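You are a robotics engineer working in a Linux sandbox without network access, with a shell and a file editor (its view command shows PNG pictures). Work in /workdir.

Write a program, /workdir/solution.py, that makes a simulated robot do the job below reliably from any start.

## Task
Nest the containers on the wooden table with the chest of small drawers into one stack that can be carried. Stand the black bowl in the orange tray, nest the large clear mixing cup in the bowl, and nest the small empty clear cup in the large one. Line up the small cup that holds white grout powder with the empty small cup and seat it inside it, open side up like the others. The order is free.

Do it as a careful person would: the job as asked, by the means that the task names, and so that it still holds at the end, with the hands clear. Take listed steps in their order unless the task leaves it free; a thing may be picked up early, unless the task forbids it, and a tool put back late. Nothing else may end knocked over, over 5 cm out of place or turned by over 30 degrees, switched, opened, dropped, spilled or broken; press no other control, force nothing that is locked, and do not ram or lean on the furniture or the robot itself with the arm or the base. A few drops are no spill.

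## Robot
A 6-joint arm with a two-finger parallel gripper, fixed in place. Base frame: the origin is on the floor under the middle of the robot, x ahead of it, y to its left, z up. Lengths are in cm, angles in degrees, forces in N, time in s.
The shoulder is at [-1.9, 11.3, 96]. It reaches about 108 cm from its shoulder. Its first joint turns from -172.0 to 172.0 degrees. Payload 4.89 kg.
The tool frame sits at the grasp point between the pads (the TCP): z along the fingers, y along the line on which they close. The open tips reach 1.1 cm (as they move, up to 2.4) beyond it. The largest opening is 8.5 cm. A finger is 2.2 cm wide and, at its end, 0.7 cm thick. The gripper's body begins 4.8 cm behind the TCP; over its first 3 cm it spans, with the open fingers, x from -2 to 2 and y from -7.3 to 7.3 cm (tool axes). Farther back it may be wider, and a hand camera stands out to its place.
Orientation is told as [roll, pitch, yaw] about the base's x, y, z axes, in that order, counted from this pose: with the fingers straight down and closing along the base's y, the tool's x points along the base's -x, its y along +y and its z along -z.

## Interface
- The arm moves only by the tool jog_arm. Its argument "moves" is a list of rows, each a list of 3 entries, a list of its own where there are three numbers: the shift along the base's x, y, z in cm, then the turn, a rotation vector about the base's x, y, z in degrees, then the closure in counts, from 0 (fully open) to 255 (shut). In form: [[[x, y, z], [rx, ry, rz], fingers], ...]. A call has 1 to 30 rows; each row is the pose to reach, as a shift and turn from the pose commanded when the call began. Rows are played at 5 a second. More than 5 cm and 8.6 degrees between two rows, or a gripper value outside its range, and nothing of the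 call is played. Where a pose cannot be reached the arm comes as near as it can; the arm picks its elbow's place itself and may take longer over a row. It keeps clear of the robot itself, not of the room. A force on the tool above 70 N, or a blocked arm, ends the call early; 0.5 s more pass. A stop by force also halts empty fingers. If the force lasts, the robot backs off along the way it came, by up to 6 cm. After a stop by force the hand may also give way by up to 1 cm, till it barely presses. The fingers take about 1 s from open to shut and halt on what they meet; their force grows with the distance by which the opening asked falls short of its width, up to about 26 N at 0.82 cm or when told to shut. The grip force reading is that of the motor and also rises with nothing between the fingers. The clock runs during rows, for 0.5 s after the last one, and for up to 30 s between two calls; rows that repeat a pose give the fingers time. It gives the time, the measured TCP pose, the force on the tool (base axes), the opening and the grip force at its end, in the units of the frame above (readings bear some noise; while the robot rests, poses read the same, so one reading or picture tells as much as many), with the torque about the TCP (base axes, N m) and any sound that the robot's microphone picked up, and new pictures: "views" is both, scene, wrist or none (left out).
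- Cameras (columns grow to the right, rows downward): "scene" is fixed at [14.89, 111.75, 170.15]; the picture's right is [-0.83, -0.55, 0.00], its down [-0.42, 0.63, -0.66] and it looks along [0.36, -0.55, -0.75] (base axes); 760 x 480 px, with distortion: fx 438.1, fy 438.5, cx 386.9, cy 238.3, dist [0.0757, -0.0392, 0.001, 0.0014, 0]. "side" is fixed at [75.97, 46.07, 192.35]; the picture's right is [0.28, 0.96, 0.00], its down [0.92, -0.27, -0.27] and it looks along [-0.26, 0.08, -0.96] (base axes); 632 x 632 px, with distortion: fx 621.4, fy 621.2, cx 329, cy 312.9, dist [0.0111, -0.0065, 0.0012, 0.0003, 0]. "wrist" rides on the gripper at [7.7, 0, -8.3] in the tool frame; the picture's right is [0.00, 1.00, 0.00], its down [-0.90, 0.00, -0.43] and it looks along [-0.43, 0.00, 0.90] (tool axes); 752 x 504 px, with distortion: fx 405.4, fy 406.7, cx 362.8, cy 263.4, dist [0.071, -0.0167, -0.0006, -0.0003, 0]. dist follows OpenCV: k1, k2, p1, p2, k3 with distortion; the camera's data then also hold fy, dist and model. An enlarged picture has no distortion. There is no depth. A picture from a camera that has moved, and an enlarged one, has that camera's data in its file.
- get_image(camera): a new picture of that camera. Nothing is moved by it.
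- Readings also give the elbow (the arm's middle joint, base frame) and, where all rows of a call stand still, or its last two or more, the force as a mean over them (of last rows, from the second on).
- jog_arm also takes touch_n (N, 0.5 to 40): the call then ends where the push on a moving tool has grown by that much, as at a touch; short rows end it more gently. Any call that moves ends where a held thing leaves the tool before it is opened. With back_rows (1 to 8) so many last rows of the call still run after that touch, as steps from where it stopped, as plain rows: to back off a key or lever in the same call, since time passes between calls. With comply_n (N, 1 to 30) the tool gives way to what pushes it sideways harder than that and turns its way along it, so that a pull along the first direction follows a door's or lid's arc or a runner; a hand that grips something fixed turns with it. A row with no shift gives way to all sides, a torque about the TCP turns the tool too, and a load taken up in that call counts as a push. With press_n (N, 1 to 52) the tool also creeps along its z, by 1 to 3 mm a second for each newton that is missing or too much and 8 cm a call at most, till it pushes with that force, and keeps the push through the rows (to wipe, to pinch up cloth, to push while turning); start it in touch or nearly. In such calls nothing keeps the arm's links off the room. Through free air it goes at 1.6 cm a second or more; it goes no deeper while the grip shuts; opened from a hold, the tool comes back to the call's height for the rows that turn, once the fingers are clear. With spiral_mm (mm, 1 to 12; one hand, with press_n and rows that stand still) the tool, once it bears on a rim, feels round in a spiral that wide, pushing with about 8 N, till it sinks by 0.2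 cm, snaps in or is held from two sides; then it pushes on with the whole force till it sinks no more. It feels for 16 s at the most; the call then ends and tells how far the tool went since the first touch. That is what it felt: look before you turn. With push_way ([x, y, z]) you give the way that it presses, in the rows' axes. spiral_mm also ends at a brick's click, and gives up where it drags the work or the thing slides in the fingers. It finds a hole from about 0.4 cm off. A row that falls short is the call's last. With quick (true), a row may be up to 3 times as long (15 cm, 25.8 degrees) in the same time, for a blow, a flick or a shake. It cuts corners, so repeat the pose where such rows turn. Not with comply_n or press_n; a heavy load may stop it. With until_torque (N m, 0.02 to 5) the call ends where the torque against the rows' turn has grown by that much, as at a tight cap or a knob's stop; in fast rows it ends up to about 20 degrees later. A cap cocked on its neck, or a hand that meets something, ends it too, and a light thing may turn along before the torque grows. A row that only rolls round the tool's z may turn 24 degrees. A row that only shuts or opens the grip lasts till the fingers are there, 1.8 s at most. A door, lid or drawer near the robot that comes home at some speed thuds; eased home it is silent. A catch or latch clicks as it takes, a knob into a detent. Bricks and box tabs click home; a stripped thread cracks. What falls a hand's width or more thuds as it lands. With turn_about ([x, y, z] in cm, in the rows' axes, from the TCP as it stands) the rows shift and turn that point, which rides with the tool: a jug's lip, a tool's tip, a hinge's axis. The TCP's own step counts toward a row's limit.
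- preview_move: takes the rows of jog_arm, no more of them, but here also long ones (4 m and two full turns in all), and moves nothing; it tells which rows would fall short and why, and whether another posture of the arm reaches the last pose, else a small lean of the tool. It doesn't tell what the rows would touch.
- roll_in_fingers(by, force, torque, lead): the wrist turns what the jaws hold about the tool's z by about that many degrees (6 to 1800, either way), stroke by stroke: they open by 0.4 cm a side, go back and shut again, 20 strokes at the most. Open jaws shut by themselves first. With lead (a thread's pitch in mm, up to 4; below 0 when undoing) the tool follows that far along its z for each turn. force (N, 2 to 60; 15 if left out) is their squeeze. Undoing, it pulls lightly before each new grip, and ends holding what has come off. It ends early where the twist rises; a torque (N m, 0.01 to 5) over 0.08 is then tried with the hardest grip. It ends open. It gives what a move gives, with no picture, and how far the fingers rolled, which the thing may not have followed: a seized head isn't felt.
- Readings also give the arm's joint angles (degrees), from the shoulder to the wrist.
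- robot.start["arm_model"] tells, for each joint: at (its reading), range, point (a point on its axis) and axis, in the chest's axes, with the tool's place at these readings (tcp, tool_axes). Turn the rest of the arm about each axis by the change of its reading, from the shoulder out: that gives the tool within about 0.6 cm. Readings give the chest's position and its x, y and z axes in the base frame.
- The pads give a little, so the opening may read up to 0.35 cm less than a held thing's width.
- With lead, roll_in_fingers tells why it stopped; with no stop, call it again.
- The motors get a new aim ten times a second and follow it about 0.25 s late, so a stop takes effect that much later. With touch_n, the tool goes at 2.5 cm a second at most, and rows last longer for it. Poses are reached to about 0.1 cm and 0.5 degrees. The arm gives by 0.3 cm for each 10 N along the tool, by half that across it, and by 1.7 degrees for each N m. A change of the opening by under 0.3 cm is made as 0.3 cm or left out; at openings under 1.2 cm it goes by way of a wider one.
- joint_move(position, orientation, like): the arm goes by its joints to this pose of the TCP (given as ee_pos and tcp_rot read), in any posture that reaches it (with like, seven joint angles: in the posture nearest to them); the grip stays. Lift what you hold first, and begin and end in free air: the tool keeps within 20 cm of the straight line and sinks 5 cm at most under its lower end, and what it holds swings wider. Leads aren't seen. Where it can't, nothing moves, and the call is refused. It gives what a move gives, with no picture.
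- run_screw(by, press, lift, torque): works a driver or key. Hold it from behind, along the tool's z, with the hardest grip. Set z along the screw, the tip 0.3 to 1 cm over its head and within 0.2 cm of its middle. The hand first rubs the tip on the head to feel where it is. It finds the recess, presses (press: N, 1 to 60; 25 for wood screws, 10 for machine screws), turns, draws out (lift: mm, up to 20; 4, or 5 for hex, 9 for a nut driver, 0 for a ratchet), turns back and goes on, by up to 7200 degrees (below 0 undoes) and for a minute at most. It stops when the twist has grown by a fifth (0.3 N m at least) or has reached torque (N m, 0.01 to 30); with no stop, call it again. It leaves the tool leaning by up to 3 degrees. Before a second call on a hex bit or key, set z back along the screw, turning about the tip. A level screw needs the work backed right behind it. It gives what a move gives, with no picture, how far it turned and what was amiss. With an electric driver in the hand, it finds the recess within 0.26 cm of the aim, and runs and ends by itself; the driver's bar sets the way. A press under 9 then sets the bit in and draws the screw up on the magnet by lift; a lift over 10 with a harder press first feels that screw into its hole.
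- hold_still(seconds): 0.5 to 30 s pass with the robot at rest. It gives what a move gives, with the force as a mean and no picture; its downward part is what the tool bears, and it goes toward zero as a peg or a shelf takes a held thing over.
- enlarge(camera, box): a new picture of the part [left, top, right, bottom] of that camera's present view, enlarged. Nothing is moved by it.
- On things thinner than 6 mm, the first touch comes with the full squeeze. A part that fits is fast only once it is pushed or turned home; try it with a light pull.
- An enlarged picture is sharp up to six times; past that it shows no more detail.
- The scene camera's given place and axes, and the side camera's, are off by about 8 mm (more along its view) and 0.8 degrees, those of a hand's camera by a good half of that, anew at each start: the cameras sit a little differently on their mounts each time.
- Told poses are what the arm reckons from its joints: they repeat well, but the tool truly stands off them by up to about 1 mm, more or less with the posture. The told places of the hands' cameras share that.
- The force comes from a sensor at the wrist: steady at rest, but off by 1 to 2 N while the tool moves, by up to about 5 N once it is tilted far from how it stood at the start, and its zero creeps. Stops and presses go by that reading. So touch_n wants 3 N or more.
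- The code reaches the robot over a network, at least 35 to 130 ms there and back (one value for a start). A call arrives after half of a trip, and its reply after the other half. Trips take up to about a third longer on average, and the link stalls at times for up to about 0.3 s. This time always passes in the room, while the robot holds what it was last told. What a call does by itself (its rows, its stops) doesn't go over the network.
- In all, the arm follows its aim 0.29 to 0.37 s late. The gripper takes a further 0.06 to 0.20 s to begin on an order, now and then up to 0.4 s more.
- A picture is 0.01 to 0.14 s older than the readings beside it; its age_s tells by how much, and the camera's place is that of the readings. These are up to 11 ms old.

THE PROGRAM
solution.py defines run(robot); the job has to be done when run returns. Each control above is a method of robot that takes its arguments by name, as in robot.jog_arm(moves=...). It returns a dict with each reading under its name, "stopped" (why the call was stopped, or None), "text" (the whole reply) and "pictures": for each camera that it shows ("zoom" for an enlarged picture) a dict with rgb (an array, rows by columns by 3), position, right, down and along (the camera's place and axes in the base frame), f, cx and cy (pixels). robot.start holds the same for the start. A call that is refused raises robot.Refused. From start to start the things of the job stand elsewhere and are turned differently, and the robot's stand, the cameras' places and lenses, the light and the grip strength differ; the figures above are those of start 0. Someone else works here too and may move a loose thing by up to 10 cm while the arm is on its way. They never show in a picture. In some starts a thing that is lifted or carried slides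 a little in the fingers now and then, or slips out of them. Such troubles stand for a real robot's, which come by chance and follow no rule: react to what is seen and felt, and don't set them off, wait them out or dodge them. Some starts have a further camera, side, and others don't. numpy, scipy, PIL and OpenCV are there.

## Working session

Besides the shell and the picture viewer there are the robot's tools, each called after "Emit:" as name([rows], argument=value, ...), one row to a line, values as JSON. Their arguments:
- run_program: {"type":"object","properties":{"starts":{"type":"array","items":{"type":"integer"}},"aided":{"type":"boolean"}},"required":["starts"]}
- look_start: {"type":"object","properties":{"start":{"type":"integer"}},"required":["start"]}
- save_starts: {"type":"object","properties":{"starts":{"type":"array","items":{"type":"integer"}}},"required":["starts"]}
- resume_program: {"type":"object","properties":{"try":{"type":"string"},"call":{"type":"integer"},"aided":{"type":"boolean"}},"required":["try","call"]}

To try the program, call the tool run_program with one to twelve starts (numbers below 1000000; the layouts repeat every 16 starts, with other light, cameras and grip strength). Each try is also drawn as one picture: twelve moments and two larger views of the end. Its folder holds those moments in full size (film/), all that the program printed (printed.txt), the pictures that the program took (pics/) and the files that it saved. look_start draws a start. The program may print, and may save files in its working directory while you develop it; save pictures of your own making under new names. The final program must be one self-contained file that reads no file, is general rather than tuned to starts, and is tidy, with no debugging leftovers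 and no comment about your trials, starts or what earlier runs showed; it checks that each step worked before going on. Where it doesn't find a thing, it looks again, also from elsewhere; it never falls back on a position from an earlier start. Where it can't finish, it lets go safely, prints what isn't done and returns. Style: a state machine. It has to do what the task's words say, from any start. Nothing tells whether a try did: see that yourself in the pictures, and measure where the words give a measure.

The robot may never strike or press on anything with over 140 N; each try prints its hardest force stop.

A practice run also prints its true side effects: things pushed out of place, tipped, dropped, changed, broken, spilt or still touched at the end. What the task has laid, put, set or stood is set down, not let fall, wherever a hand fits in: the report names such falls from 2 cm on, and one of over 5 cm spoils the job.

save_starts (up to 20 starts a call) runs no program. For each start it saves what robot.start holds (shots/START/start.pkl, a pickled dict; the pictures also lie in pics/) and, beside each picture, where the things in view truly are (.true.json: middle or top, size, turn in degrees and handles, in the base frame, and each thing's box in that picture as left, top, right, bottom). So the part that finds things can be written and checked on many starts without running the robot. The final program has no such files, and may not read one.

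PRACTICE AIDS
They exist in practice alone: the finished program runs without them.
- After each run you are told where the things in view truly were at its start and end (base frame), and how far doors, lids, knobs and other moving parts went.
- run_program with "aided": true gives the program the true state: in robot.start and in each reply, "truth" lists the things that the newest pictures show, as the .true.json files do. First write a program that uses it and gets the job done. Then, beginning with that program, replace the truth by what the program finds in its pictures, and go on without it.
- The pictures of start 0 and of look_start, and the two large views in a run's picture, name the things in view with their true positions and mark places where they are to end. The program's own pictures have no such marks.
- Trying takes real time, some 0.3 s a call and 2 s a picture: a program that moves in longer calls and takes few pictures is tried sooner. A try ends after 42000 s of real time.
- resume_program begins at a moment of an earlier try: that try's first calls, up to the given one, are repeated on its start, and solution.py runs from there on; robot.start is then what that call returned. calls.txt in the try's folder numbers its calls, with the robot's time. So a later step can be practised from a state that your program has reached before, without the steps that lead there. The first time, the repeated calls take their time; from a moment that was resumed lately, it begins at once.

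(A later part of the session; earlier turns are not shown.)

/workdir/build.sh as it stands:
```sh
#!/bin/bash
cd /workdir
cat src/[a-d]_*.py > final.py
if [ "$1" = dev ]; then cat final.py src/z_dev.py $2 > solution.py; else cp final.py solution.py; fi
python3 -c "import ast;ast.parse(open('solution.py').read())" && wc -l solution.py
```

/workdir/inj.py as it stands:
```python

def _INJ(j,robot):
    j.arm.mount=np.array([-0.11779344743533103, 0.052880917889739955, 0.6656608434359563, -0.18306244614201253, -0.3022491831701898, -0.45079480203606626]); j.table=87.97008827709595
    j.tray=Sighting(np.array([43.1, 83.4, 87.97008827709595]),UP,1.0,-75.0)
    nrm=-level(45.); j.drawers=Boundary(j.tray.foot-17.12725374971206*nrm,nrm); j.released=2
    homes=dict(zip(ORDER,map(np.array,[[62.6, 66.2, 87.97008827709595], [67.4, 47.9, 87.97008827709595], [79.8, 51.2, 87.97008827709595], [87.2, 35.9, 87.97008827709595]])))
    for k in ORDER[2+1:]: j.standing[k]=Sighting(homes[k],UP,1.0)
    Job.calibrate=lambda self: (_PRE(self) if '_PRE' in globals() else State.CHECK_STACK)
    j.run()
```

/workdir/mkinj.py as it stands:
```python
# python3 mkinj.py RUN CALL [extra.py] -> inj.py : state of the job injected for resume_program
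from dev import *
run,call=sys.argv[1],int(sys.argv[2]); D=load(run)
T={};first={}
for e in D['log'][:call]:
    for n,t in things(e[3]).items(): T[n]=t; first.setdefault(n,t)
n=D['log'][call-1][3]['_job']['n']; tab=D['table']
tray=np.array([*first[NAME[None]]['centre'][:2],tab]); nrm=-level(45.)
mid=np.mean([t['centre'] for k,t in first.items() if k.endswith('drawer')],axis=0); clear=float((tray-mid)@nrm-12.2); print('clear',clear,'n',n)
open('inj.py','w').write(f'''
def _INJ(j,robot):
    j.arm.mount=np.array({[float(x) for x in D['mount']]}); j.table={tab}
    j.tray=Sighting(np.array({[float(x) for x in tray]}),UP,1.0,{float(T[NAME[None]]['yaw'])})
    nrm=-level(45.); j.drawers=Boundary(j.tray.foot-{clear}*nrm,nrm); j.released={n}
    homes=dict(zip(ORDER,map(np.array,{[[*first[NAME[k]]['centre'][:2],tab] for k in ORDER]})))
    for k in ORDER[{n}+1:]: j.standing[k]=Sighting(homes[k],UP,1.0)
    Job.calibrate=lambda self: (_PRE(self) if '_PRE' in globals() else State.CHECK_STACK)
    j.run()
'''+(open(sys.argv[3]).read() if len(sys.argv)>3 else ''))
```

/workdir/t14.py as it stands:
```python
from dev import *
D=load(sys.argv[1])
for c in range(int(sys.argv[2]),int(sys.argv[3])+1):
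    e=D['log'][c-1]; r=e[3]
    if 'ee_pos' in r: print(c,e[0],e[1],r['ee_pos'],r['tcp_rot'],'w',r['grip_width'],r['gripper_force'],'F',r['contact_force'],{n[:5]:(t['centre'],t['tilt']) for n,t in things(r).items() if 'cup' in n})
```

```bash
cd /workdir && cat src/z_dev.py; cat ev.sh rs.sh; python3 mkinj.py 022_start24 114 && ./build.sh dev inj.py
```

```text
# ===== development shim (not part of the final program)
import pickle as _pk, time as _tm
_NAME={BOWL:'grout bowl',MIXING:'mixing cup',EMPTY:'empty paint cup',POWDER:'cup of grout powder'}
_LOG=[]; _T={}; _CUR=['start']
def _f(v): return '['+' '.join('%.2f'%x for x in v)+']'
def _note(name,k,r):
    tr=r.get('truth') or []
    for t in (tr['things'] if isinstance(tr,dict) else tr):
        n=t['name']
        if n in _NAME.values() or 'tray' in n:
            if n in _T and np.linalg.norm(np.array(_T[n]['centre'])-t['centre'])>1 and not (_JOB and _JOB[0].held is not None and _NAME[_JOB[0].kind]==n):
                print('   !! moved',n,_T[n]['centre'],'->',t['centre'],'tilt',t['tilt'],'call',len(_LOG)+1)
            _T[n]=t
    j=_JOB[0]; r['_job']=dict(n=len(j.stack),held=j.held and (j.held.foot,j.held.axis),table=j.table)
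    _LOG.append((_CUR[0],name,{a:b for a,b in k.items() if a!='moves'},r))
    if name=='jog_arm' and (r['stopped'] or 'out of reach' in r['text']): print('   call',len(_LOG),'stop:',r['stopped'],r['text'][-150:].replace('\n',' ') if not r['stopped'] else '',_f(r['contact_force']))
class _Spy:
    def __init__(s,robot): s._r=robot; s.start=robot.start; s.Refused=robot.Refused
    def __getattr__(s,name):
        def call(**k):
            r=getattr(s._r,name)(**k); _note(name,k,r); return r
        return call
def _cmp(kind,s):
    out='%s sup %.2f foot %s tilt %.1f'%(kind.name if kind else 'tray',s.support,_f(s.foot),s.tilt)
    t=_T.get(_NAME[kind] if kind else 'empty hardware tray')
    if t: out+=' | err %s true tilt %s'%(_f(s.foot+(kind.height if kind else 2.5)/2*s.axis-t['centre']),t['tilt'])
    return out
_JOB=[]
def _wrap(name,after):
    f=getattr(Job,name)
    def g(self,*a,**k):
        if name.upper() in State.__members__:
            _CUR[0]=name; print('%s  (call %d, t=%.0f)'%(name.upper(),len(_LOG),self.arm.reply['time']))
        try: r=f(self,*a,**k)
        except Trouble:
            if name=='measure_held' and self.held: after(self,None)
            raise
        if after: after(self,r)
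        return r
    setattr(Job,name,g)
def _st(j,r):
    for k,s in j.standing.items(): print('   ',_cmp(k,s))
def _sk(j,r):
    print('   ',_cmp(None,j.tray))
    for k,s in zip(ORDER,j.stack): print('   ',_cmp(k,s))
_AFTER={'calibrate':lambda j,r:(print('    mount',_f(j.arm.mount),'table %.2f'%j.table,'drawers',_f(j.drawers.normal),'%.1f'%j.drawers.clearance(j.tray.foot)),_st(j,r),print('   ',_cmp(None,j.tray))),'survey':lambda j,r:(_st(j,r),j.fallen and print('    fallen',_cmp(j.kind,j.fallen),'yaw %.0f'%j.fallen.yaw)),
 'grasp_fallen':lambda j,r:j.held and print('    pinched',_cmp(j.kind,j.arm.pose.to_base(j.held)),'w',j.arm.opening,j.arm.reply['gripper_force'],j.rescue.openings,'z',_f(j.arm.pose.axes[:,2]),'x',_f(j.arm.pose.axes[:,0])),'check_stack':_sk,
 'locate':lambda j,r:j.kind in j.standing and print('   ',_cmp(j.kind,j.standing[j.kind])),
 'grasp':lambda j,r:print('   ',j.grip,'width',j.arm.opening,'force',j.arm.reply['gripper_force']),
 'lower':lambda j,r:print('    ->',r.name,'foot-seat',_f(j.held_foot-j.seat),_cmp(j.kind,j.arm.pose.to_base(j.held)))}
for _s in State:
    if _s is not State.END: _wrap(_s.name.lower(),_AFTER.get(_s.name.lower()))
_wrap('measure_held',lambda j,r:print('    held',_cmp(j.kind,j.arm.pose.to_base(j.held)),'in tool',_f(j.held.foot),'w',j.arm.opening,'depth %.2f'%j.held_depth))
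_ft=fit_tray; _fc=fit_upright
def _hip(self,view,f=Job.require_host):
    global fit_tray,fit_upright
    got=[]
    fit_tray=lambda *a,**k:(got.append((None,_ft(*a,**k))),got[-1][1])[1]
    fit_upright=lambda *a,**k:(got.append((a[1],_fc(*a,**k))),got[-1][1])[1]
    try: f(self,view)
    finally:
        fit_tray,fit_upright=_ft,_fc
        for k,s in got: print('    host',_cmp(k,s))
Job.require_host=_hip
_fl=fit_lying
def _look(name):
    f=getattr(Job,name)
    def g(self):
        global fit_upright,fit_lying
        def fu(*a,**k):
            s=_fc(*a,**k); print('    again',_cmp(a[1],s),'shift %.2f'%apart(s.foot,a[2])); return s
        def fl(*a,**k):
            s=_fl(*a,**k)
            if len(a[0])==1 or s.support>.33: print('    lying',len(a[0]),_cmp(a[1],s),'yaw %.0f'%s.yaw)
            return s
        fit_upright,fit_lying=fu,fl
        try: return f(self)
        finally: fit_upright,fit_lying=_fc,_fl
    setattr(Job,name,g)
_look('grasp'); _look('grasp_fallen')
def run(robot):
    j=Job(_Spy(robot)); _JOB[:]=[j]
    import sys,io
    real=sys.stdout; sys.stdout=buf=io.StringIO()
    try: _INJ(j,robot) if '_INJ' in globals() else j.run()
    finally:
        sys.stdout=real; open('log.txt','w').write(buf.getvalue())
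        print(buf.getvalue().splitlines()[-1])
        for e in _LOG:
            for p in e[3].get('pictures',{}).values():
                p['png']=cv2.imencode('.png',p.pop('rgb'))[1]
        _pk.dump(dict(log=_LOG,mount=j.arm.mount,table=j.table),open('out.pkl','wb'))
#!/bin/bash
# events of runs: ./ev.sh 008
for d in runs/$1_start*; do echo "== $d  $(tail -1 $d/log.txt)"; grep -E "^[a-z_]+:|!!|left the tool|-> ALIGN|stop: None|Error" $d/log.txt | grep -v "^carry: a move was stopped (stopped in row.*left" | sed 's/the commanded pose.*//' | cut -c1-150 | head -${2:-8}; done
#!/bin/bash
# rescue-related lines of a run
grep -E "FALLEN|lying [12]|pinched|^[a-z_]+:|!!|left the tool|RECOVER|SURVEY|fallen|Done|Not done|stop: None" runs/$1/log.txt | sed 's/the commanded pose.*//' | cut -c1-210 | head -${2:-24}
clear 17.12725374971206 n 2
1365 solution.py
```

Emit:
resume_program(try="022_start24", call=114, aided=true)

```text
start 24: the program ran to its end; ended at 483 s after 127 calls; force stops 0; side effects: none; picture: runs/023_start24/film.png
truly, at the start (base frame, cm): grout bowl middle [62.6, 66.2, 91.8], turned 158.0 degrees; empty hardware tray middle [43.1, 83.4, 89.2], turned -75.0 degrees; mixing cup middle [67.4, 47.9, 93.0], turned 132.0 degrees; empty paint cup middle [79.8, 51.2, 92.0], turned -30.0 degrees; cup of grout powder middle [87.2, 35.9, 92.0], turned -45.0 degrees
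truly, at the end (base frame, cm): grout bowl middle [43.0, 82.9, 92.2], turned 175.0 degrees; empty hardware tray middle [43.0, 83.4, 89.2], turned -75.0 degrees; mixing cup middle [43.0, 83.1, 93.8], turned 161.0 degrees; empty paint cup middle [43.6, 83.2, 93.2], turned 122.0 degrees; cup of grout powder middle [43.6, 83.2, 97.5], turned -7.0 degrees
truly, parts that move: yellow nuts drawer slides from 0 (shut) to 160 (open) mm: 0 at the start, 0 to 0 on the way, 0 at the end; old hardware drawer slides from 0 (shut) to 160 (open) mm: 0 at the start, 0 to 0 on the way, 0 at the end; elbows drawer slides from 0 (shut) to 160 (open) mm: 0 at the start, 0 to 0 on the way, 0 at the end; tees drawer slides from 0 (shut) to 160 (open) mm: 0 at the start, 0 to 0 on the way, 0 at the end; dowels drawer slides from 0 (shut) to 160 (open) mm: 0 at the start, 0 to 0 on the way, 0 at the end; braces drawer slides from 0 (shut) to 160 (open) mm: 0 at the start, 0 to 0 on the way, 0 at the end; crimp rings drawer slides from 0 (shut) to 160 (open) mm: 0 at the start, 0 to 0 on the way, 0 at the end; red nuts drawer slides from 0 (shut) to 160 (open) mm: 0 at the start, 0 to 0 on the way, 0 at the end
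Done: all containers are nested in one stack.
```

```bash
cd /workdir && ./rs.sh 023_start24 30
```

```text
SURVEY  (call 4, t=224)
    fallen small empty cup sup 0.60 foot [64.27 79.08 90.96] tilt 85.0 | err [0.05 0.09 0.01] true tilt 85 yaw 124
GRASP_FALLEN  (call 14, t=237)
    lying 2 small empty cup sup 0.58 foot [64.25 79.05 90.96] tilt 85.0 | err [0.03 0.06 0.01] true tilt 85 yaw 124
    lying 1 small empty cup sup 0.61 foot [64.23 79.08 90.96] tilt 85.0 | err [0.01 0.09 0.01] true tilt 85 yaw 124
    pinched small empty cup sup 0.58 foot [64.25 79.05 90.96] tilt 85.0 | err [0.03 0.06 0.01] true tilt 85 w 6.63 37.0 (7.7, 5.9, 7.7) z [0.23 0.46 -0.86] x [-0.61 0.76 0.24]
MOVE_FALLEN  (call 26, t=279)
GRASP_FALLEN  (call 33, t=298)
    lying 2 small empty cup sup 0.59 foot [62.82 64.74 90.96] tilt 85.0 | err [-0.05 0.05 0.01] true tilt 85 yaw 199
    lying 1 small empty cup sup 0.56 foot [62.91 64.84 90.96] tilt 85.0 | err [0.07 0.06 0.01] true tilt 85 yaw 200
    pinched small empty cup sup 0.59 foot [62.82 64.74 90.96] tilt 85.0 | err [-0.05 -0.15 0.01] true tilt 84 w 0.72 38.0 (2.8, 0, 1.1) z [0.68 0.37 -0.63] x [-0.71 0.11 -0.70]
MOVE_FALLEN  (call 45, t=329)
carry: the cup of powder has slid in the fingers
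RECOVER  (call 92, t=419)
Done: all containers are nested in one stack.
```

View /workdir/runs/023_start24/film.png

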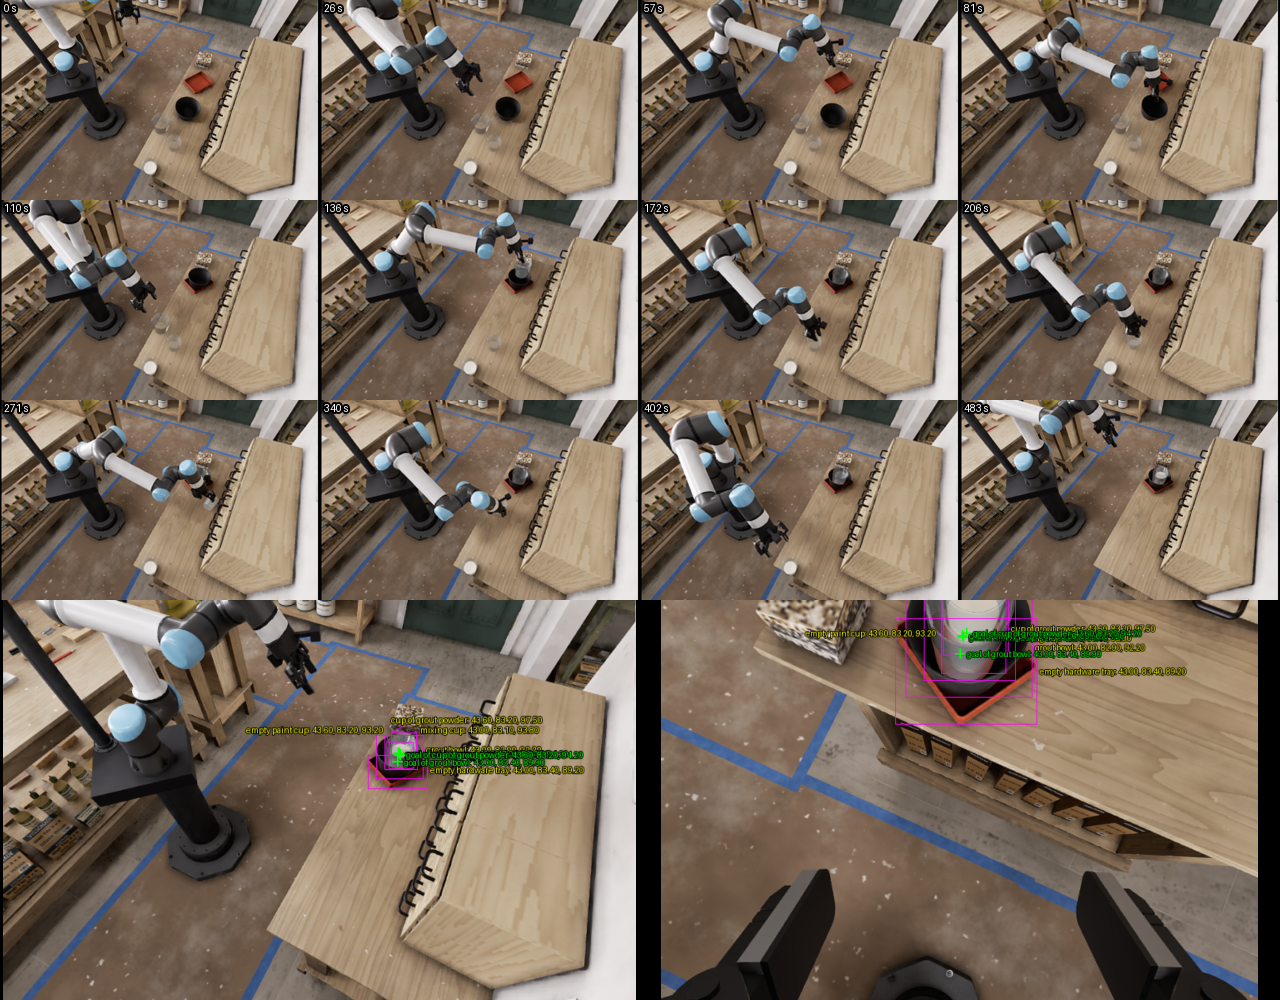

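```bash
cd /workdir && python3 mkinj.py 016_start3 64 && ./build.sh dev inj.py
```

```text
clear 18.841987694089454 n 1
1365 solution.py
```

Emit:
resume_program(try="016_start3", call=64, aided=true)

```text
start 3: the program ran to its end; ended at 470 s after 168 calls; force stops 0; side effects: none; picture: runs/024_start3/film.png
truly, at the start (base frame, cm): grout bowl middle [49.0, 66.0, 91.8], turned -45.0 degrees; empty hardware tray middle [32.2, 84.8, 89.2], turned -110.0 degrees; mixing cup middle [61.9, 57.3, 93.0], turned 123.0 degrees; empty paint cup middle [65.6, 44.3, 92.0], turned -118.0 degrees; cup of grout powder middle [76.6, 39.4, 92.0], turned -45.0 degrees
truly, at the end (base frame, cm): grout bowl middle [32.1, 84.7, 92.2], turned -27.0 degrees; empty hardware tray middle [32.2, 84.8, 89.2], turned -110.0 degrees; mixing cup middle [31.9, 84.6, 93.8], turned -151.0 degrees; empty paint cup middle [32.6, 84.6, 93.2], turned -83.0 degrees; cup of grout powder middle [32.6, 84.6, 97.5], turned -1.0 degrees
truly, parts that move: yellow nuts drawer slides from 0 (shut) to 160 (open) mm: 0 at the start, 0 to 0 on the way, 0 at the end; old hardware drawer slides from 0 (shut) to 160 (open) mm: 0 at the start, 0 to 0 on the way, 0 at the end; tees drawer slides from 0 (shut) to 160 (open) mm: 0 at the start, 0 to 0 on the way, 0 at the end; elbows drawer slides from 0 (shut) to 160 (open) mm: 0 at the start, 0 to 0 on the way, 0 at the end; catches drawer slides from 0 (shut) to 160 (open) mm: 0 at the start, 0 to 0 on the way, 0 at the end; nickel hinges drawer slides from 0 (shut) to 160 (open) mm: 0 at the start, 0 to 0 on the way, 0 at the end; braces drawer slides from 0 (shut) to 160 (open) mm: 0 at the start, 0 to 0 on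 the way, 0 at the end; red nuts drawer slides from 0 (shut) to 160 (open) mm: 0 at the start, 0 to 0 on the way, 0 at the end
Done: all containers are nested in one stack.
```

```bash
cd /workdir && ./rs.sh 024_start3 30; python3 mkinj.py 009_start11 59 && ./build.sh dev inj.py
```

```text
SURVEY  (call 4, t=121)
    fallen large cup sup 0.62 foot [52.59 77.67 92.06] tilt 84.3 | err [-0.08 0.01 0.06] true tilt 84 yaw 104
GRASP_FALLEN  (call 14, t=134)
    lying 2 large cup sup 0.59 foot [52.61 77.71 92.06] tilt 84.3 | err [-0.04 0.05 0.06] true tilt 84 yaw 103
    lying 1 large cup sup 0.59 foot [52.63 77.72 92.06] tilt 84.3 | err [-0.02 0.06 0.06] true tilt 84 yaw 103
    pinched large cup sup 0.59 foot [52.61 77.71 92.06] tilt 84.3 | err [-0.14 -0.05 0.16] true tilt 84 w 7.85 14.9 (8.5, 7.46, 8.5) z [0.29 0.08 -0.95] x [-0.20 0.98 0.01]
MOVE_FALLEN  (call 26, t=173)
   call 28 stop: stopped in row 11: the held thing left the tool; 
move_fallen: a move was stopped (stopped in row 11: the held thing left the tool; 
RECOVER  (call 28, t=177)
SURVEY  (call 37, t=194)
    fallen large cup sup 0.63 foot [53.16 65.15 92.06] tilt 84.3 | err [-0.09 0.02 0.06] true tilt 84 yaw 93
GRASP_FALLEN  (call 47, t=207)
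    lying 2 large cup sup 0.63 foot [53.25 65.15 92.06] tilt 84.3 | err [-0.06 0.02 0.06] true tilt 84 yaw 94
    lying 1 large cup sup 0.63 foot [53.18 65.17 92.06] tilt 84.3 | err [-0.08 0.04 0.06] true tilt 84 yaw 93
    pinched large cup sup 0.63 foot [53.25 65.15 92.06] tilt 84.3 | err [-0.06 0.02 0.06] true tilt 84 w 7.88 18.0 (8.5, 7.46, 8.5) z [-0.00 0.01 -1.00] x [-0.07 1.00 0.01]
MOVE_FALLEN  (call 59, t=245)
GRASP_FALLEN  (call 66, t=264)
    lying 2 large cup sup 0.61 foot [53.65 68.00 92.06] tilt 84.3 | err [-0.12 -0.06 0.06] true tilt 84 yaw 223
    lying 1 large cup sup 0.59 foot [53.66 68.07 92.06] tilt 84.3 | err [-0.08 -0.03 0.06] true tilt 84 yaw 223
    pinched large cup sup 0.61 foot [53.65 68.00 92.06] tilt 84.3 | err [-0.12 -0.36 0.06] true tilt 84 w 0.86 43.1 (2.8, 0, 1.8) z [0.42 0.65 -0.63] x [-0.76 -0.12 -0.64]
MOVE_FALLEN  (call 79, t=298)
Done: all containers are nested in one stack.
clear 15.801428534987298 n 1
1365 solution.py
```

Emit:
resume_program(try="009_start11", call=59, aided=true)

```text
start 11: the program ran to its end; ended at 213 s after 45 calls; force stops 0; side effects: cup tipped; picture: runs/025_start11/film.png
truly, at the start (base frame, cm): grout bowl middle [49.0, 66.0, 91.8], turned -45.0 degrees; empty hardware tray middle [38.8, 82.5, 89.2], turned 161.0 degrees; mixing cup middle [60.3, 54.7, 93.0], turned -45.0 degrees; empty paint cup middle [72.9, 51.0, 92.0], turned 70.0 degrees; cup of grout powder middle [76.6, 39.4, 92.0], turned -45.0 degrees
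truly, at the end (base frame, cm): grout bowl middle [38.8, 82.6, 92.2], turned -34.0 degrees; empty hardware tray middle [38.8, 82.5, 89.2], turned 161.0 degrees; mixing cup middle [-9.0, 30.4, 4.5], turned 153.0 degrees; empty paint cup middle [72.9, 51.0, 92.0], turned 70.0 degrees; cup of grout powder middle [76.6, 39.4, 92.0], turned -45.0 degrees
truly, parts that move: elbows drawer slides from 0 (shut) to 160 (open) mm: 0 at the start, 0 to 0 on the way, 0 at the end; nickel hinges drawer slides from 0 (shut) to 160 (open) mm: 0 at the start, 0 to 0 on the way, 0 at the end; yellow nuts drawer slides from 0 (shut) to 160 (open) mm: 0 at the start, 0 to 0 on the way, 0 at the end; nickel knobs drawer slides from 0 (shut) to 160 (open) mm: 0 at the start, 0 to 0 on the way, 0 at the end; tees drawer slides from 0 (shut) to 160 (open) mm: 0 at the start, 0 to 0 on the way, 0 at the end; braces drawer slides from 0 (shut) to 160 (open) mm: 0 at the start, 0 to 0 on the way, 0 at the end; catches drawer slides from 0 (shut) to 160 (open) mm: 0 at the start, 0 to 0 on the way, 0 at the end; brass hinges drawer slides from 0 (shut) to 160 (open) mm: 0 at the start, 0 to 0 on the way, 0 at the end
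Not done: the cup of powder is not in the small empty cup.
```

```bash
cd /workdir && cut -c1-230 runs/025_start11/log.txt | head -50; python3 t14.py 025_start11 10 36 | cut -c1-220
```

```text
CHECK_STACK  (call 0, t=102)
   !! moved mixing cup [-21.8, 84.8, 7.3] -> [-22.5, 83.5, 7.4] tilt 86 call 2
   !! moved mixing cup [-22.5, 83.5, 7.4] -> [-16.4, 36.1, 4.5] tilt 84 call 3
    tray sup 0.53 foot [38.99 82.66 87.96] tilt 0.0 | err [0.19 0.16 0.01] true tilt 0
    black bowl sup 0.88 foot [38.80 82.55 88.32] tilt 0.0 | err [-0.00 -0.05 -0.08] true tilt 0
LOCATE  (call 4, t=107)
SURVEY  (call 4, t=107)
   !! moved mixing cup [-15.8, 35.6, 4.5] -> [-9.0, 30.4, 4.5] tilt 84 call 5
survey: the large cup is not to be seen on the table
    small empty cup sup 0.68 foot [72.99 51.03 87.96] tilt 0.0 | err [0.09 0.03 -0.04] true tilt 0
    cup of powder sup 0.66 foot [76.58 39.38 87.96] tilt 0.0 | err [-0.02 -0.02 -0.04] true tilt 0
CHECK_STACK  (call 14, t=119)
    tray sup 0.53 foot [38.86 82.76 87.96] tilt 0.0 | err [0.06 0.26 0.01] true tilt 0
    black bowl sup 0.88 foot [38.80 82.54 88.29] tilt 0.0 | err [0.00 -0.06 -0.11] true tilt 0
LOCATE  (call 18, t=141)
SURVEY  (call 18, t=141)
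survey: the large cup is not to be seen on the table
    small empty cup sup 0.63 foot [72.98 50.99 87.96] tilt 0.0 | err [0.08 -0.01 -0.04] true tilt 0
    cup of powder sup 0.60 foot [76.60 39.41 87.96] tilt 0.0 | err [-0.00 0.01 -0.04] true tilt 0
CHECK_STACK  (call 30, t=157)
    tray sup 0.55 foot [38.85 82.58 87.96] tilt 0.0 | err [0.05 0.08 0.01] true tilt 0
    black bowl sup 0.88 foot [38.78 82.56 88.28] tilt 0.0 | err [-0.02 -0.04 -0.12] true tilt 0
LOCATE  (call 34, t=183)
SURVEY  (call 34, t=183)
survey: the large cup is not to be seen on the table
    small empty cup sup 0.58 foot [72.97 50.99 87.96] tilt 0.0 | err [0.07 -0.01 -0.04] true tilt 0
    cup of powder sup 0.61 foot [76.62 39.44 87.96] tilt 0.0 | err [0.02 0.04 -0.04] true tilt 0
RETREAT  (call 44, t=197)
Not done: the large cup is not in the black bowl.
Not done: the small empty cup is not in the large cup.
Not done: the cup of powder is not in the small empty cup.
11 survey jog_arm [57.76, 40.9, 119.94] [0.2, 42.2, -138.9] w 8.51 0.1 F [-0.3, -0.5, -1.2] {'mixin': ([-9.0, 30.4, 4.5], 84), 'empty': ([72.9, 51.0, 92.0], 0), 'cup o': ([76.6, 39.4, 92.0], 0)}
13 survey jog_arm [65.27, 29.2, 119.95] [-0.2, 41.7, -150.7] w 8.51 0.1 F [0.2, -0.2, -1.1] {'mixin': ([-9.0, 30.4, 4.5], 84), 'empty': ([72.9, 51.0, 92.0], 0), 'cup o': ([76.6, 39.4, 92.0], 0)}
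15 check_stack jog_arm [34.45, 69.59, 109.41] [0.5, 59.0, -108.8] w 8.51 0.2 F [0.3, -0.1, -1.5] {'mixin': ([-9.0, 30.4, 4.5], 84), 'empty': ([72.9, 51.0, 92.0], 0), 'cup o': ([76.6, 39.4, 92.0], 0)}
17 check_stack jog_arm [36.83, 76.62, 109.68] [-0.4, 32.1, -109.0] w 8.51 0.0 F [0.6, 0.0, -1.6] {'mixin': ([-9.0, 30.4, 4.5], 84), 'empty': ([72.9, 51.0, 92.0], 0), 'cup o': ([76.6, 39.4, 92.0], 0)}
19 survey jog_arm [7.8, 59.99, 119.94] [0.1, 52.0, -88.3] w 8.51 0.0 F [-0.4, 0.3, -1.0] {'mixin': ([-9.0, 30.4, 4.5], 84), 'empty': ([72.9, 51.0, 92.0], 0), 'cup o': ([76.6, 39.4, 92.0], 0)}
21 survey jog_arm [22.16, 57.79, 119.96] [-0.1, 52.0, -102.9] w 8.51 0.0 F [0.0, -0.3, -0.4] {'mixin': ([-9.0, 30.4, 4.5], 84), 'empty': ([72.9, 51.0, 92.0], 0), 'cup o': ([76.6, 39.4, 92.0], 0)}
23 survey jog_arm [35.7, 52.14, 120.0] [0.1, 52.1, -116.6] w 8.51 0.1 F [-0.7, 0.0, -1.3] {'mixin': ([-9.0, 30.4, 4.5], 84), 'empty': ([72.9, 51.0, 92.0], 0), 'cup o': ([76.6, 39.4, 92.0], 0)}
25 survey jog_arm [47.43, 43.39, 119.93] [0.2, 52.0, -130.5] w 8.51 0.0 F [-0.1, -0.3, -1.7] {'mixin': ([-9.0, 30.4, 4.5], 84), 'empty': ([72.9, 51.0, 92.0], 0), 'cup o': ([76.6, 39.4, 92.0], 0)}
27 survey jog_arm [56.62, 32.09, 119.96] [-0.4, 52.0, -145.0] w 8.51 0.0 F [-0.8, 0.3, -0.8] {'mixin': ([-9.0, 30.4, 4.5], 84), 'empty': ([72.9, 51.0, 92.0], 0), 'cup o': ([76.6, 39.4, 92.0], 0)}
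29 survey jog_arm [63.05, 18.93, 119.99] [-0.1, 52.0, -158.7] w 8.51 0.1 F [0.7, -0.3, -0.6] {'mixin': ([-9.0, 30.4, 4.5], 84), 'empty': ([72.9, 51.0, 92.0], 0), 'cup o': ([76.6, 39.4, 92.0], 0)}
31 check_stack jog_arm [34.34, 69.68, 109.48] [0.2, 58.6, -108.5] w 8.51 0.0 F [0.7, -0.6, -1.8] {'mixin': ([-9.0, 30.4, 4.5], 84), 'empty': ([72.9, 51.0, 92.0], 0), 'cup o': ([76.6, 39.4, 92.0], 0)}
33 check_stack jog_arm [36.73, 76.72, 109.61] [-0.1, 32.4, -108.5] w 8.51 0.1 F [0.5, 0.2, -0.7] {'mixin': ([-9.0, 30.4, 4.5], 84), 'empty': ([72.9, 51.0, 92.0], 0), 'cup o': ([76.6, 39.4, 92.0], 0)}
35 survey jog_arm [15.63, 56.21, 119.95] [-0.1, 57.8, -97.1] w 8.51 0.1 F [0.1, 0.8, -1.7] {'mixin': ([-9.0, 30.4, 4.5], 84), 'empty': ([72.9, 51.0, 92.0], 0), 'cup o': ([76.6, 39.4, 92.0], 0)}
```

View /workdir/runs/025_start11/film.png

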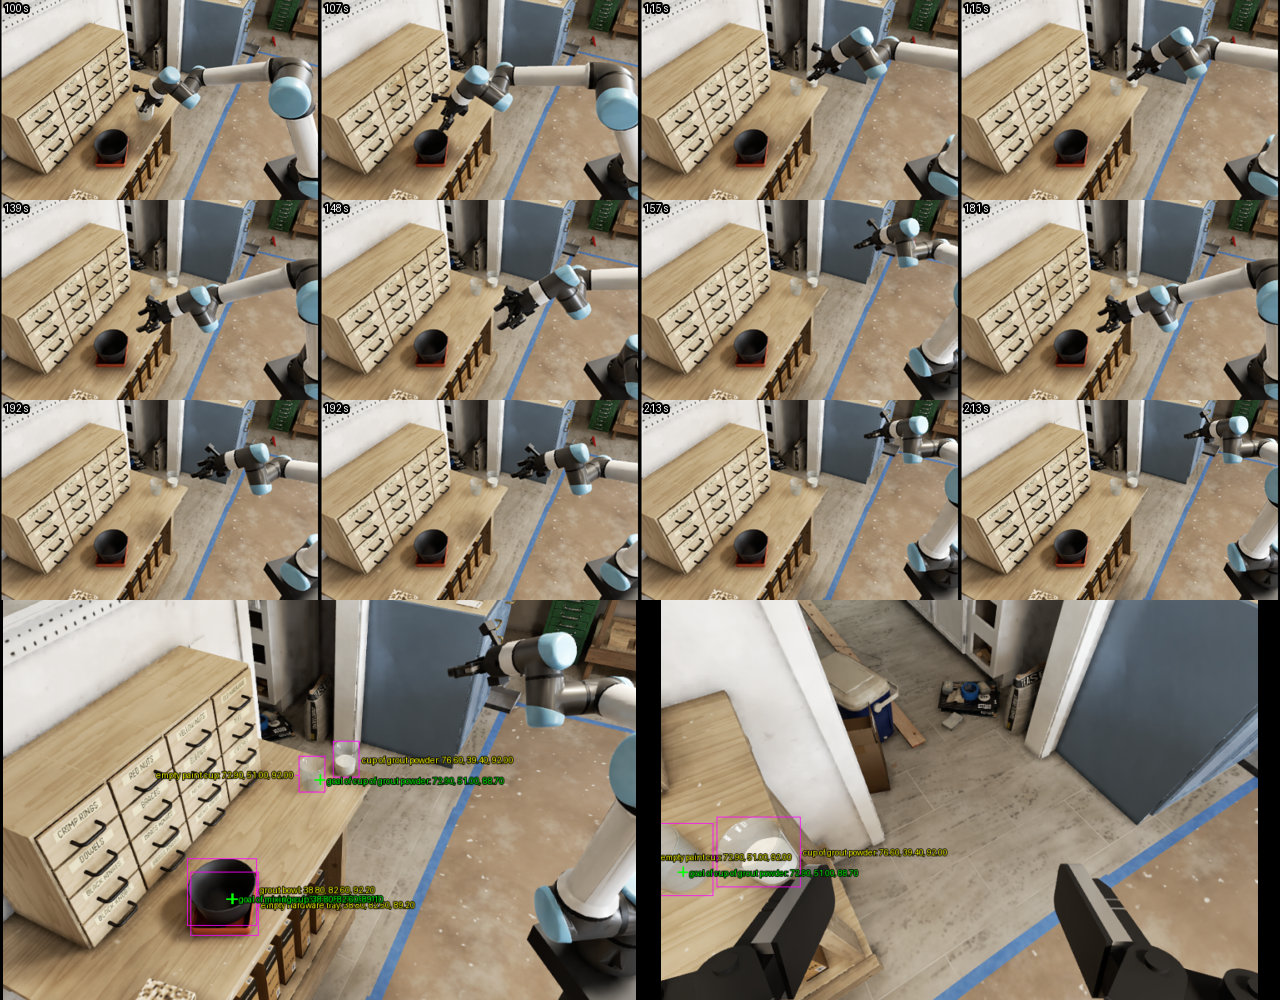

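```bash
cd /workdir && ./rs.sh 009_start11 14; python3 t14.py 009_start11 55 66 | cut -c1-220; ls runs | tr '\n' ' '; for r in 017 018 019 020 021; do for d in runs/${r}_*; do echo $d; head -3 $d/calls.txt | cut -c1-150; done; done
```

```text
   call 59 stop: stopped in row 6: the held thing left the tool; 
carry: a move was stopped (stopped in row 6: the held thing left the tool; 
RECOVER  (call 59, t=102)
locate: the large cup is no longer where it was
RECOVER  (call 67, t=114)
SURVEY  (call 71, t=120)
survey: the large cup is not to be seen standing on the table
RECOVER  (call 81, t=134)
SURVEY  (call 85, t=150)
survey: the large cup is not to be seen standing on the table
RECOVER  (call 95, t=164)
Not done: the large cup is not in the black bowl.
Not done: the small empty cup is not in the large cup.
Not done: the cup of powder is not in the small empty cup.
55 grasp jog_arm [56.47, 57.47, 97.81] [6.6, 29.8, -128.5] w 0.64 23.9 F [-0.7, -0.1, -1.0] {'mixin': ([60.4, 54.7, 93.1], 1), 'empty': ([72.9, 51.0, 92.0], 0), 'cup o': ([76.6, 39.4, 92.0], 0)}
56 carry jog_arm [56.5, 57.47, 100.83] [6.6, 29.8, -128.5] w 0.64 23.4 F [0.6, -0.9, -1.7] {'mixin': ([60.4, 54.7, 96.1], 1), 'empty': ([72.9, 51.0, 92.0], 0), 'cup o': ([76.6, 39.4, 92.0], 0)}
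58 carry jog_arm [50.12, 64.74, 100.89] [5.5, 29.7, -122.0] w 0.64 24.2 F [-0.2, 0.1, -0.7] {'mixin': ([54.3, 62.5, 96.1], 0), 'empty': ([72.9, 51.0, 92.0], 0), 'cup o': ([76.6, 39.4, 92.0], 0)}
59 carry jog_arm [50.13, 64.74, 107.2] [6.0, 29.8, -121.7] w 0.0 18.7 F [-0.3, -0.3, -1.3] {'mixin': ([43.4, 62.1, 92.5], 85), 'empty': ([72.9, 51.0, 92.0], 0), 'cup o': ([76.6, 39.4, 92.0], 0)}
60 recover jog_arm [50.13, 64.73, 107.21] [6.0, 29.8, -121.7] w 1.47 0.0 F [-0.2, -0.5, -0.9] {'mixin': ([43.4, 61.8, 92.4], 85), 'empty': ([72.9, 51.0, 92.0], 0), 'cup o': ([76.6, 39.4, 92.0], 0)}
61 recover jog_arm [49.76, 65.0, 112.42] [6.0, 29.8, -121.7] w 1.47 0.1 F [0.2, 0.2, -1.4] {'mixin': ([43.4, 61.8, 92.4], 85), 'empty': ([72.9, 51.0, 92.0], 0), 'cup o': ([76.6, 39.4, 92.0], 0)}
62 check_stack jog_arm [34.38, 69.37, 109.36] [0.1, 59.1, -108.9] w 8.51 0.1 F [0.4, 0.0, -1.0] {'mixin': ([43.4, 61.8, 92.4], 85), 'empty': ([72.9, 51.0, 92.0], 0), 'cup o': ([76.6, 39.4, 92.0], 0)}
64 check_stack jog_arm [36.77, 76.55, 109.73] [0.0, 31.9, -108.5] w 8.51 0.1 F [0.4, -0.3, -1.8] {'mixin': ([43.4, 61.8, 92.4], 85), 'empty': ([72.9, 51.0, 92.0], 0), 'cup o': ([76.6, 39.4, 92.0], 0)}
66 locate jog_arm [50.69, 57.31, 109.7] [0.1, 31.9, -124.8] w 8.51 0.1 F [-0.1, 0.0, -0.6] {'mixin': ([43.4, 61.8, 92.4], 85), 'empty': ([72.9, 51.0, 92.0], 0), 'cup o': ([76.6, 39.4, 92.0], 0)}
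002_start0 003_start0 004_start6 005_start11 005_start13 005_start14 005_start3 005_start4 005_start8 006_start1 006_start10 006_start12 006_start13 006_start15 006_start2 006_start4 006_start5 006_start7 006_start8 007_start0 008_start0 008_start1 008_start13 008_start2 009_start10 009_start11 009_start12 009_start14 009_start15 009_start3 009_start4 009_start5 009_start6 009_start7 009_start8 009_start9 010_start11 011_start11 012_start11 013_start1 013_start10 013_start11 013_start5 014_start11 015_start1 015_start10 015_start11 015_start5 016_start1 016_start10 016_start11 016_start3 016_start4 016_start5 017_start3 018_start5 019_start11 020_start11 021_start10 022_start16 022_start17 022_start18 022_start19 022_start20 022_start21 022_start22 022_start23 022_start24 022_start25 022_start26 022_start27 023_start24 024_start3 025_start11 runs/017_start3
1 2.5 s jog_arm
2 4.6 s jog_arm
3 4.7 s get_image
runs/018_start5
1 2.5 s jog_arm
2 6.7 s jog_arm
3 6.7 s get_image
runs/019_start11
1 2.1 s jog_arm
2 4.8 s jog_arm
3 4.8 s get_image
runs/020_start11
1 2.1 s jog_arm
2 4.8 s jog_arm
3 4.8 s get_image
runs/021_start10
1 2.5 s jog_arm
2 6.3 s jog_arm
3 6.3 s get_image
```

```bash
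cd /workdir && for r in 010 011 012 014 019 020; do echo == $r; ./rs.sh ${r}_start11 7; done; ./ev.sh 022 6
```

```text
== 010
== 011
== 012
== 014
== 019
SURVEY  (call 4, t=162)
    fallen small empty cup sup 0.64 foot [58.89 66.38 90.91] tilt 85.0 | err [-0.04 -0.08 -0.05] true tilt 85 yaw 152
GRASP_FALLEN  (call 14, t=175)
    lying 2 small empty cup sup 0.68 foot [58.88 66.47 90.91] tilt 85.0 | err [-0.05 -0.00 -0.05] true tilt 85 yaw 153
    lying 2 small empty cup sup 0.33 foot [52.32 70.11 90.91] tilt 85.0 | err [0.24 -0.39 -0.05] true tilt 85 yaw 326
    lying 2 small empty cup sup 0.35 foot [58.27 65.34 90.91] tilt 85.0 | err [-0.65 -1.10 -0.05] true tilt 85 yaw 152
    lying 2 small empty cup sup 0.42 foot [59.24 67.06 90.91] tilt 85.0 | err [0.26 0.51 -0.05] true tilt 85 yaw 154
== 020
SURVEY  (call 4, t=106)
    fallen large cup sup 0.50 foot [48.35 62.08 91.94] tilt 84.3 | err [-0.01 -0.05 0.04] true tilt 85 yaw 184
GRASP_FALLEN  (call 14, t=119)
    lying 2 large cup sup 0.61 foot [48.30 62.04 91.94] tilt 84.3 | err [-0.07 -0.07 0.04] true tilt 85 yaw 184
    lying 1 large cup sup 0.53 foot [48.37 62.10 91.94] tilt 84.3 | err [0.00 -0.02 0.04] true tilt 85 yaw 184
    pinched large cup sup 0.61 foot [48.30 62.04 91.94] tilt 84.3 | err [-0.27 0.23 -0.06] true tilt 85 w 0.88 25.4 (2.8, 0, 1.8) z [0.75 0.10 -0.66] x [-0.65 -0.13 -0.75]
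MOVE_FALLEN  (call 26, t=168)
== runs/022_start16  Done: all containers are nested in one stack.
== runs/022_start17  Done: all containers are nested in one stack.
== runs/022_start18  Done: all containers are nested in one stack.
   call 85 stop: stopped in row 17: the held thing left the tool; 
== runs/022_start19  Done: all containers are nested in one stack.
   !! moved grout bowl [49.0, 66.0, 91.8] -> [53.0, 70.6, 91.8] tilt 0 call 23
grasp: the black bowl has moved
== runs/022_start20  Done: all containers are nested in one stack.
== runs/022_start21  Done: all containers are nested in one stack.
== runs/022_start22  Done: all containers are nested in one stack.
== runs/022_start23  Done: all containers are nested in one stack.
   !! moved empty paint cup [68.8, 46.2, 92.0] -> [61.7, 48.5, 92.0] tilt 0 call 77
grasp: the small empty cup has moved
== runs/022_start24  GRASP_FALLEN  (call 310, t=666)
   !! moved grout bowl [62.6, 66.2, 91.8] -> [67.9, 67.3, 91.8] tilt 0 call 23
grasp: the black bowl has moved
   call 92 stop: stopped in row 6: the held thing left the tool; 
   call 112 stop: stopped in row 8: the held thing left the tool; 
grasp_fallen: no grip on the fallen small empty cup is within reach
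grasp_fallen: no grip on the fallen small empty cup is within reach
== runs/022_start25  Done: all containers are nested in one stack.
== runs/022_start26  Done: all containers are nested in one stack.
== runs/022_start27  Done: all containers are nested in one stack.grep: runs/010_start11/log.txt: No such file or directory
grep: runs/011_start11/log.txt: No such file or directory
grep: runs/012_start11/log.txt: No such file or directory
grep: runs/014_start11/log.txt: No such file or directory
```

```bash
cd /workdir && ls runs/025_start11/film; head -5 runs/025_start11/calls.txt; sed -n 55,62p runs/009_start11/calls.txt; python3 t14.py 025_start11 0 6 | cut -c1-220; python3 t14.py 020_start11 0 6 | cut -c1-220; ls runs/020_start11/film
```

```text
00_100s.png
01_107s.png
02_115s.png
03_115s.png
04_139s.png
05_148s.png
06_157s.png
07_181s.png
08_192s.png
09_192s.png
10_213s.png
11_213s.png
1 2.1 s jog_arm
2 4.8 s jog_arm
3 4.8 s get_image
4 5.0 s get_image
5 6.3 s jog_arm
55 95.7 s jog_arm
56 97.6 s jog_arm
57 97.6 s get_image
58 100.1 s jog_arm
59 101.5 s jog_arm
60 103.4 s jog_arm
61 106.0 s jog_arm
62 108.5 s jog_arm
0 retreat jog_arm [66.98, 11.1, 122.0] [-0.2, 58.3, -166.8] w 8.51 0.0 F [0.2, -0.7, -1.6] {'mixin': ([-9.0, 30.4, 4.5], 84), 'empty': ([72.9, 51.0, 92.0], 0), 'cup o': ([76.6, 39.4, 92.0], 0)}
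1 check_stack jog_arm [34.3, 69.36, 109.5] [-0.5, 59.0, -109.1] w 8.51 0.1 F [0.5, 0.3, -0.8] {'mixin': ([-21.8, 84.8, 7.3], 96), 'empty': ([72.9, 51.0, 92.0], 0), 'cup o': ([76.6, 39.4, 92.0], 0)}
3 check_stack jog_arm [36.68, 76.51, 109.64] [0.2, 32.2, -108.5] w 8.51 0.1 F [0.1, 0.1, -0.7] {'mixin': ([-16.4, 36.1, 4.5], 84), 'empty': ([72.9, 51.0, 92.0], 0), 'cup o': ([76.6, 39.4, 92.0], 0)}
5 survey jog_arm [23.95, 63.58, 119.96] [0.2, 41.7, -102.7] w 8.51 0.1 F [0.1, 0.2, -1.3] {'mixin': ([-9.0, 30.4, 4.5], 84), 'empty': ([72.9, 51.0, 92.0], 0), 'cup o': ([76.6, 39.4, 92.0], 0)}
0 retreat jog_arm [29.39, 57.44, 121.96] [0.0, 32.2, -109.0] w 8.51 0.0 F [0.8, -0.3, -1.6] {'mixin': ([39.0, 82.5, 93.8], 0), 'empty': ([38.9, 82.1, 93.2], 0), 'cup o': ([38.8, 82.2, 97.5], 1)}
1 check_stack jog_arm [34.24, 69.41, 109.46] [0.2, 59.2, -108.5] w 8.47 0.1 F [0.4, 0.3, -1.2] {'mixin': ([43.4, 61.8, 92.4], 85), 'empty': ([72.9, 51.0, 92.0], 0), 'cup o': ([76.6, 39.4, 92.0], 0)}
3 check_stack jog_arm [36.67, 76.44, 109.64] [0.1, 31.9, -108.8] w 8.47 0.1 F [0.2, 0.0, -1.3] {'mixin': ([43.4, 61.8, 92.4], 85), 'empty': ([72.9, 51.0, 92.0], 0), 'cup o': ([76.6, 39.4, 92.0], 0)}
5 survey jog_arm [23.94, 63.6, 120.0] [-0.2, 42.0, -102.8] w 8.47 0.1 F [-0.1, 0.3, -1.3] {'mixin': ([43.4, 61.8, 92.4], 85), 'empty': ([72.9, 51.0, 92.0], 0), 'cup o': ([76.6, 39.4, 92.0], 0)}
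00_0s.png
01_18s.png
02_50s.png
03_71s.png
04_98s.png
05_117s.png
06_175s.png
07_206s.png
08_279s.png
09_327s.png
10_408s.png
11_475s.png
```

```bash
cd /workdir && python3 mkinj.py 016_start11 87 && ./build.sh dev inj.py
```

```text
clear 15.801428534987298 n 2
1365 solution.py
```

Emit:
resume_program(try="016_start11", call=87, aided=true)

```text
start 11: the program ran to its end; ended at 386 s after 108 calls; force stops 0; side effects: none; picture: runs/026_start11/film.png
truly, at the start (base frame, cm): grout bowl middle [49.0, 66.0, 91.8], turned -45.0 degrees; empty hardware tray middle [38.8, 82.5, 89.2], turned 161.0 degrees; mixing cup middle [60.3, 54.7, 93.0], turned -45.0 degrees; empty paint cup middle [72.9, 51.0, 92.0], turned 70.0 degrees; cup of grout powder middle [76.6, 39.4, 92.0], turned -45.0 degrees
truly, at the end (base frame, cm): grout bowl middle [38.8, 82.5, 92.2], turned -32.0 degrees; empty hardware tray middle [38.8, 82.5, 89.2], turned 161.0 degrees; mixing cup middle [38.5, 82.5, 93.8], turned -25.0 degrees; empty paint cup middle [39.2, 82.5, 93.2], turned 56.0 degrees; cup of grout powder middle [39.2, 82.5, 97.6], turned -6.0 degrees
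truly, parts that move: old hardware drawer slides from 0 (shut) to 160 (open) mm: 0 at the start, 0 to 0 on the way, 0 at the end; yellow nuts drawer slides from 0 (shut) to 160 (open) mm: 0 at the start, 0 to 0 on the way, 0 at the end; tees drawer slides from 0 (shut) to 160 (open) mm: 0 at the start, 0 to 0 on the way, 0 at the end; catches drawer slides from 0 (shut) to 160 (open) mm: 0 at the start, 0 to 0 on the way, 0 at the end; elbows drawer slides from 0 (shut) to 160 (open) mm: 0 at the start, 0 to 0 on the way, 0 at the end; nickel hinges drawer slides from 0 (shut) to 160 (open) mm: 0 at the start, 0 to 0 on the way, 0 at the end; braces drawer slides from 0 (shut) to 160 (open) mm: 0 at the start, 0 to 0 on the way, 0 at the end; red nuts drawer slides from 0 (shut) to 160 (open) mm: 0 at the start, 0 to 0 on the way, 0 at the end
Done: all containers are nested in one stack.
```

```bash
cd /workdir && ./rs.sh 026_start11 20; python3 mkinj.py 013_start10 135 && ./build.sh dev inj.py
```

```text
SURVEY  (call 4, t=162)
    fallen small empty cup sup 0.64 foot [58.90 66.38 90.91] tilt 85.0 | err [-0.04 -0.09 -0.05] true tilt 85 yaw 153
GRASP_FALLEN  (call 14, t=175)
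    lying 2 small empty cup sup 0.68 foot [58.87 66.42 90.91] tilt 85.0 | err [-0.06 -0.03 -0.05] true tilt 85 yaw 152
    lying 2 small empty cup sup 0.34 foot [52.39 70.13 90.91] tilt 85.0 | err [0.22 -0.50 -0.05] true tilt 85 yaw 324
    lying 2 small empty cup sup 0.35 foot [58.20 65.20 90.91] tilt 85.0 | err [-0.72 -1.25 -0.05] true tilt 85 yaw 152
    lying 1 small empty cup sup 0.64 foot [58.92 66.44 90.91] tilt 85.0 | err [-0.01 -0.01 -0.05] true tilt 85 yaw 152
    pinched small empty cup sup 0.68 foot [58.87 66.42 90.91] tilt 85.0 | err [-0.06 0.07 -0.05] true tilt 85 w 6.69 24.3 (7.7, 5.9, 7.7) z [0.08 0.13 -0.99] x [-0.88 0.48 -0.00]
MOVE_FALLEN  (call 26, t=219)
GRASP_FALLEN  (call 33, t=234)
    lying 2 small empty cup sup 0.65 foot [60.77 65.80 90.91] tilt 85.0 | err [-0.04 -0.06 -0.05] true tilt 85 yaw 216
    lying 1 small empty cup sup 0.59 foot [61.06 65.75 90.91] tilt 85.0 | err [0.20 -0.03 -0.05] true tilt 85 yaw 215
    pinched small empty cup sup 0.65 foot [60.77 65.80 90.91] tilt 85.0 | err [0.06 -0.16 -0.15] true tilt 83 w 0.77 24.7 (2.8, 0, 1.1) z [0.51 0.60 -0.62] x [-0.75 -0.05 -0.66]
MOVE_FALLEN  (call 46, t=268)
Done: all containers are nested in one stack.
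clear 14.67005768508881 n 2
1365 solution.py
```

Emit:
resume_program(try="013_start10", call=135, aided=true)

```text
start 10: the program ran to its end; ended at 351 s after 69 calls; force stops 0; side effects: none; picture: runs/027_start10/film.png
truly, at the start (base frame, cm): grout bowl middle [52.4, 64.4, 91.8], turned 93.0 degrees; empty hardware tray middle [34.0, 81.8, 89.2], turned -114.0 degrees; mixing cup middle [60.3, 47.6, 93.0], turned -45.0 degrees; empty paint cup middle [70.8, 41.7, 92.0], turned -23.0 degrees; cup of grout powder middle [76.5, 32.4, 92.0], turned -45.0 degrees
truly, at the end (base frame, cm): grout bowl middle [34.0, 81.8, 92.2], turned 111.0 degrees; empty hardware tray middle [34.1, 81.8, 89.2], turned -114.0 degrees; mixing cup middle [33.8, 81.6, 93.8], turned -18.0 degrees; empty paint cup middle [34.4, 81.8, 93.2], turned 13.0 degrees; cup of grout powder middle [34.4, 81.8, 97.6], turned -3.0 degrees
truly, parts that move: elbows drawer slides from 0 (shut) to 160 (open) mm: 0 at the start, 0 to 0 on the way, 0 at the end; braces drawer slides from 0 (shut) to 160 (open) mm: 0 at the start, 0 to 0 on the way, 0 at the end; yellow nuts drawer slides from 0 (shut) to 160 (open) mm: 0 at the start, 0 to 0 on the way, 0 at the end; nickel hinges drawer slides from 0 (shut) to 160 (open) mm: 0 at the start, 0 to 0 on the way, 0 at the end; red nuts drawer slides from 0 (shut) to 160 (open) mm: 0 at the start, 0 to 0 on the way, 0 at the end; brass hinges drawer slides from 0 (shut) to 160 (open) mm: 0 at the start, 0 to 0 on the way, 0 at the end; nickel knobs drawer slides from 0 (shut) to 160 (open) mm: 0 at the start, 0 to 0 on the way, 0 at the end; brass knobs drawer slides from 0 (shut) to 160 (open) mm: 0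 at the start, 0 to 0 on the way, 0 at the end
Done: all containers are nested in one stack.
```

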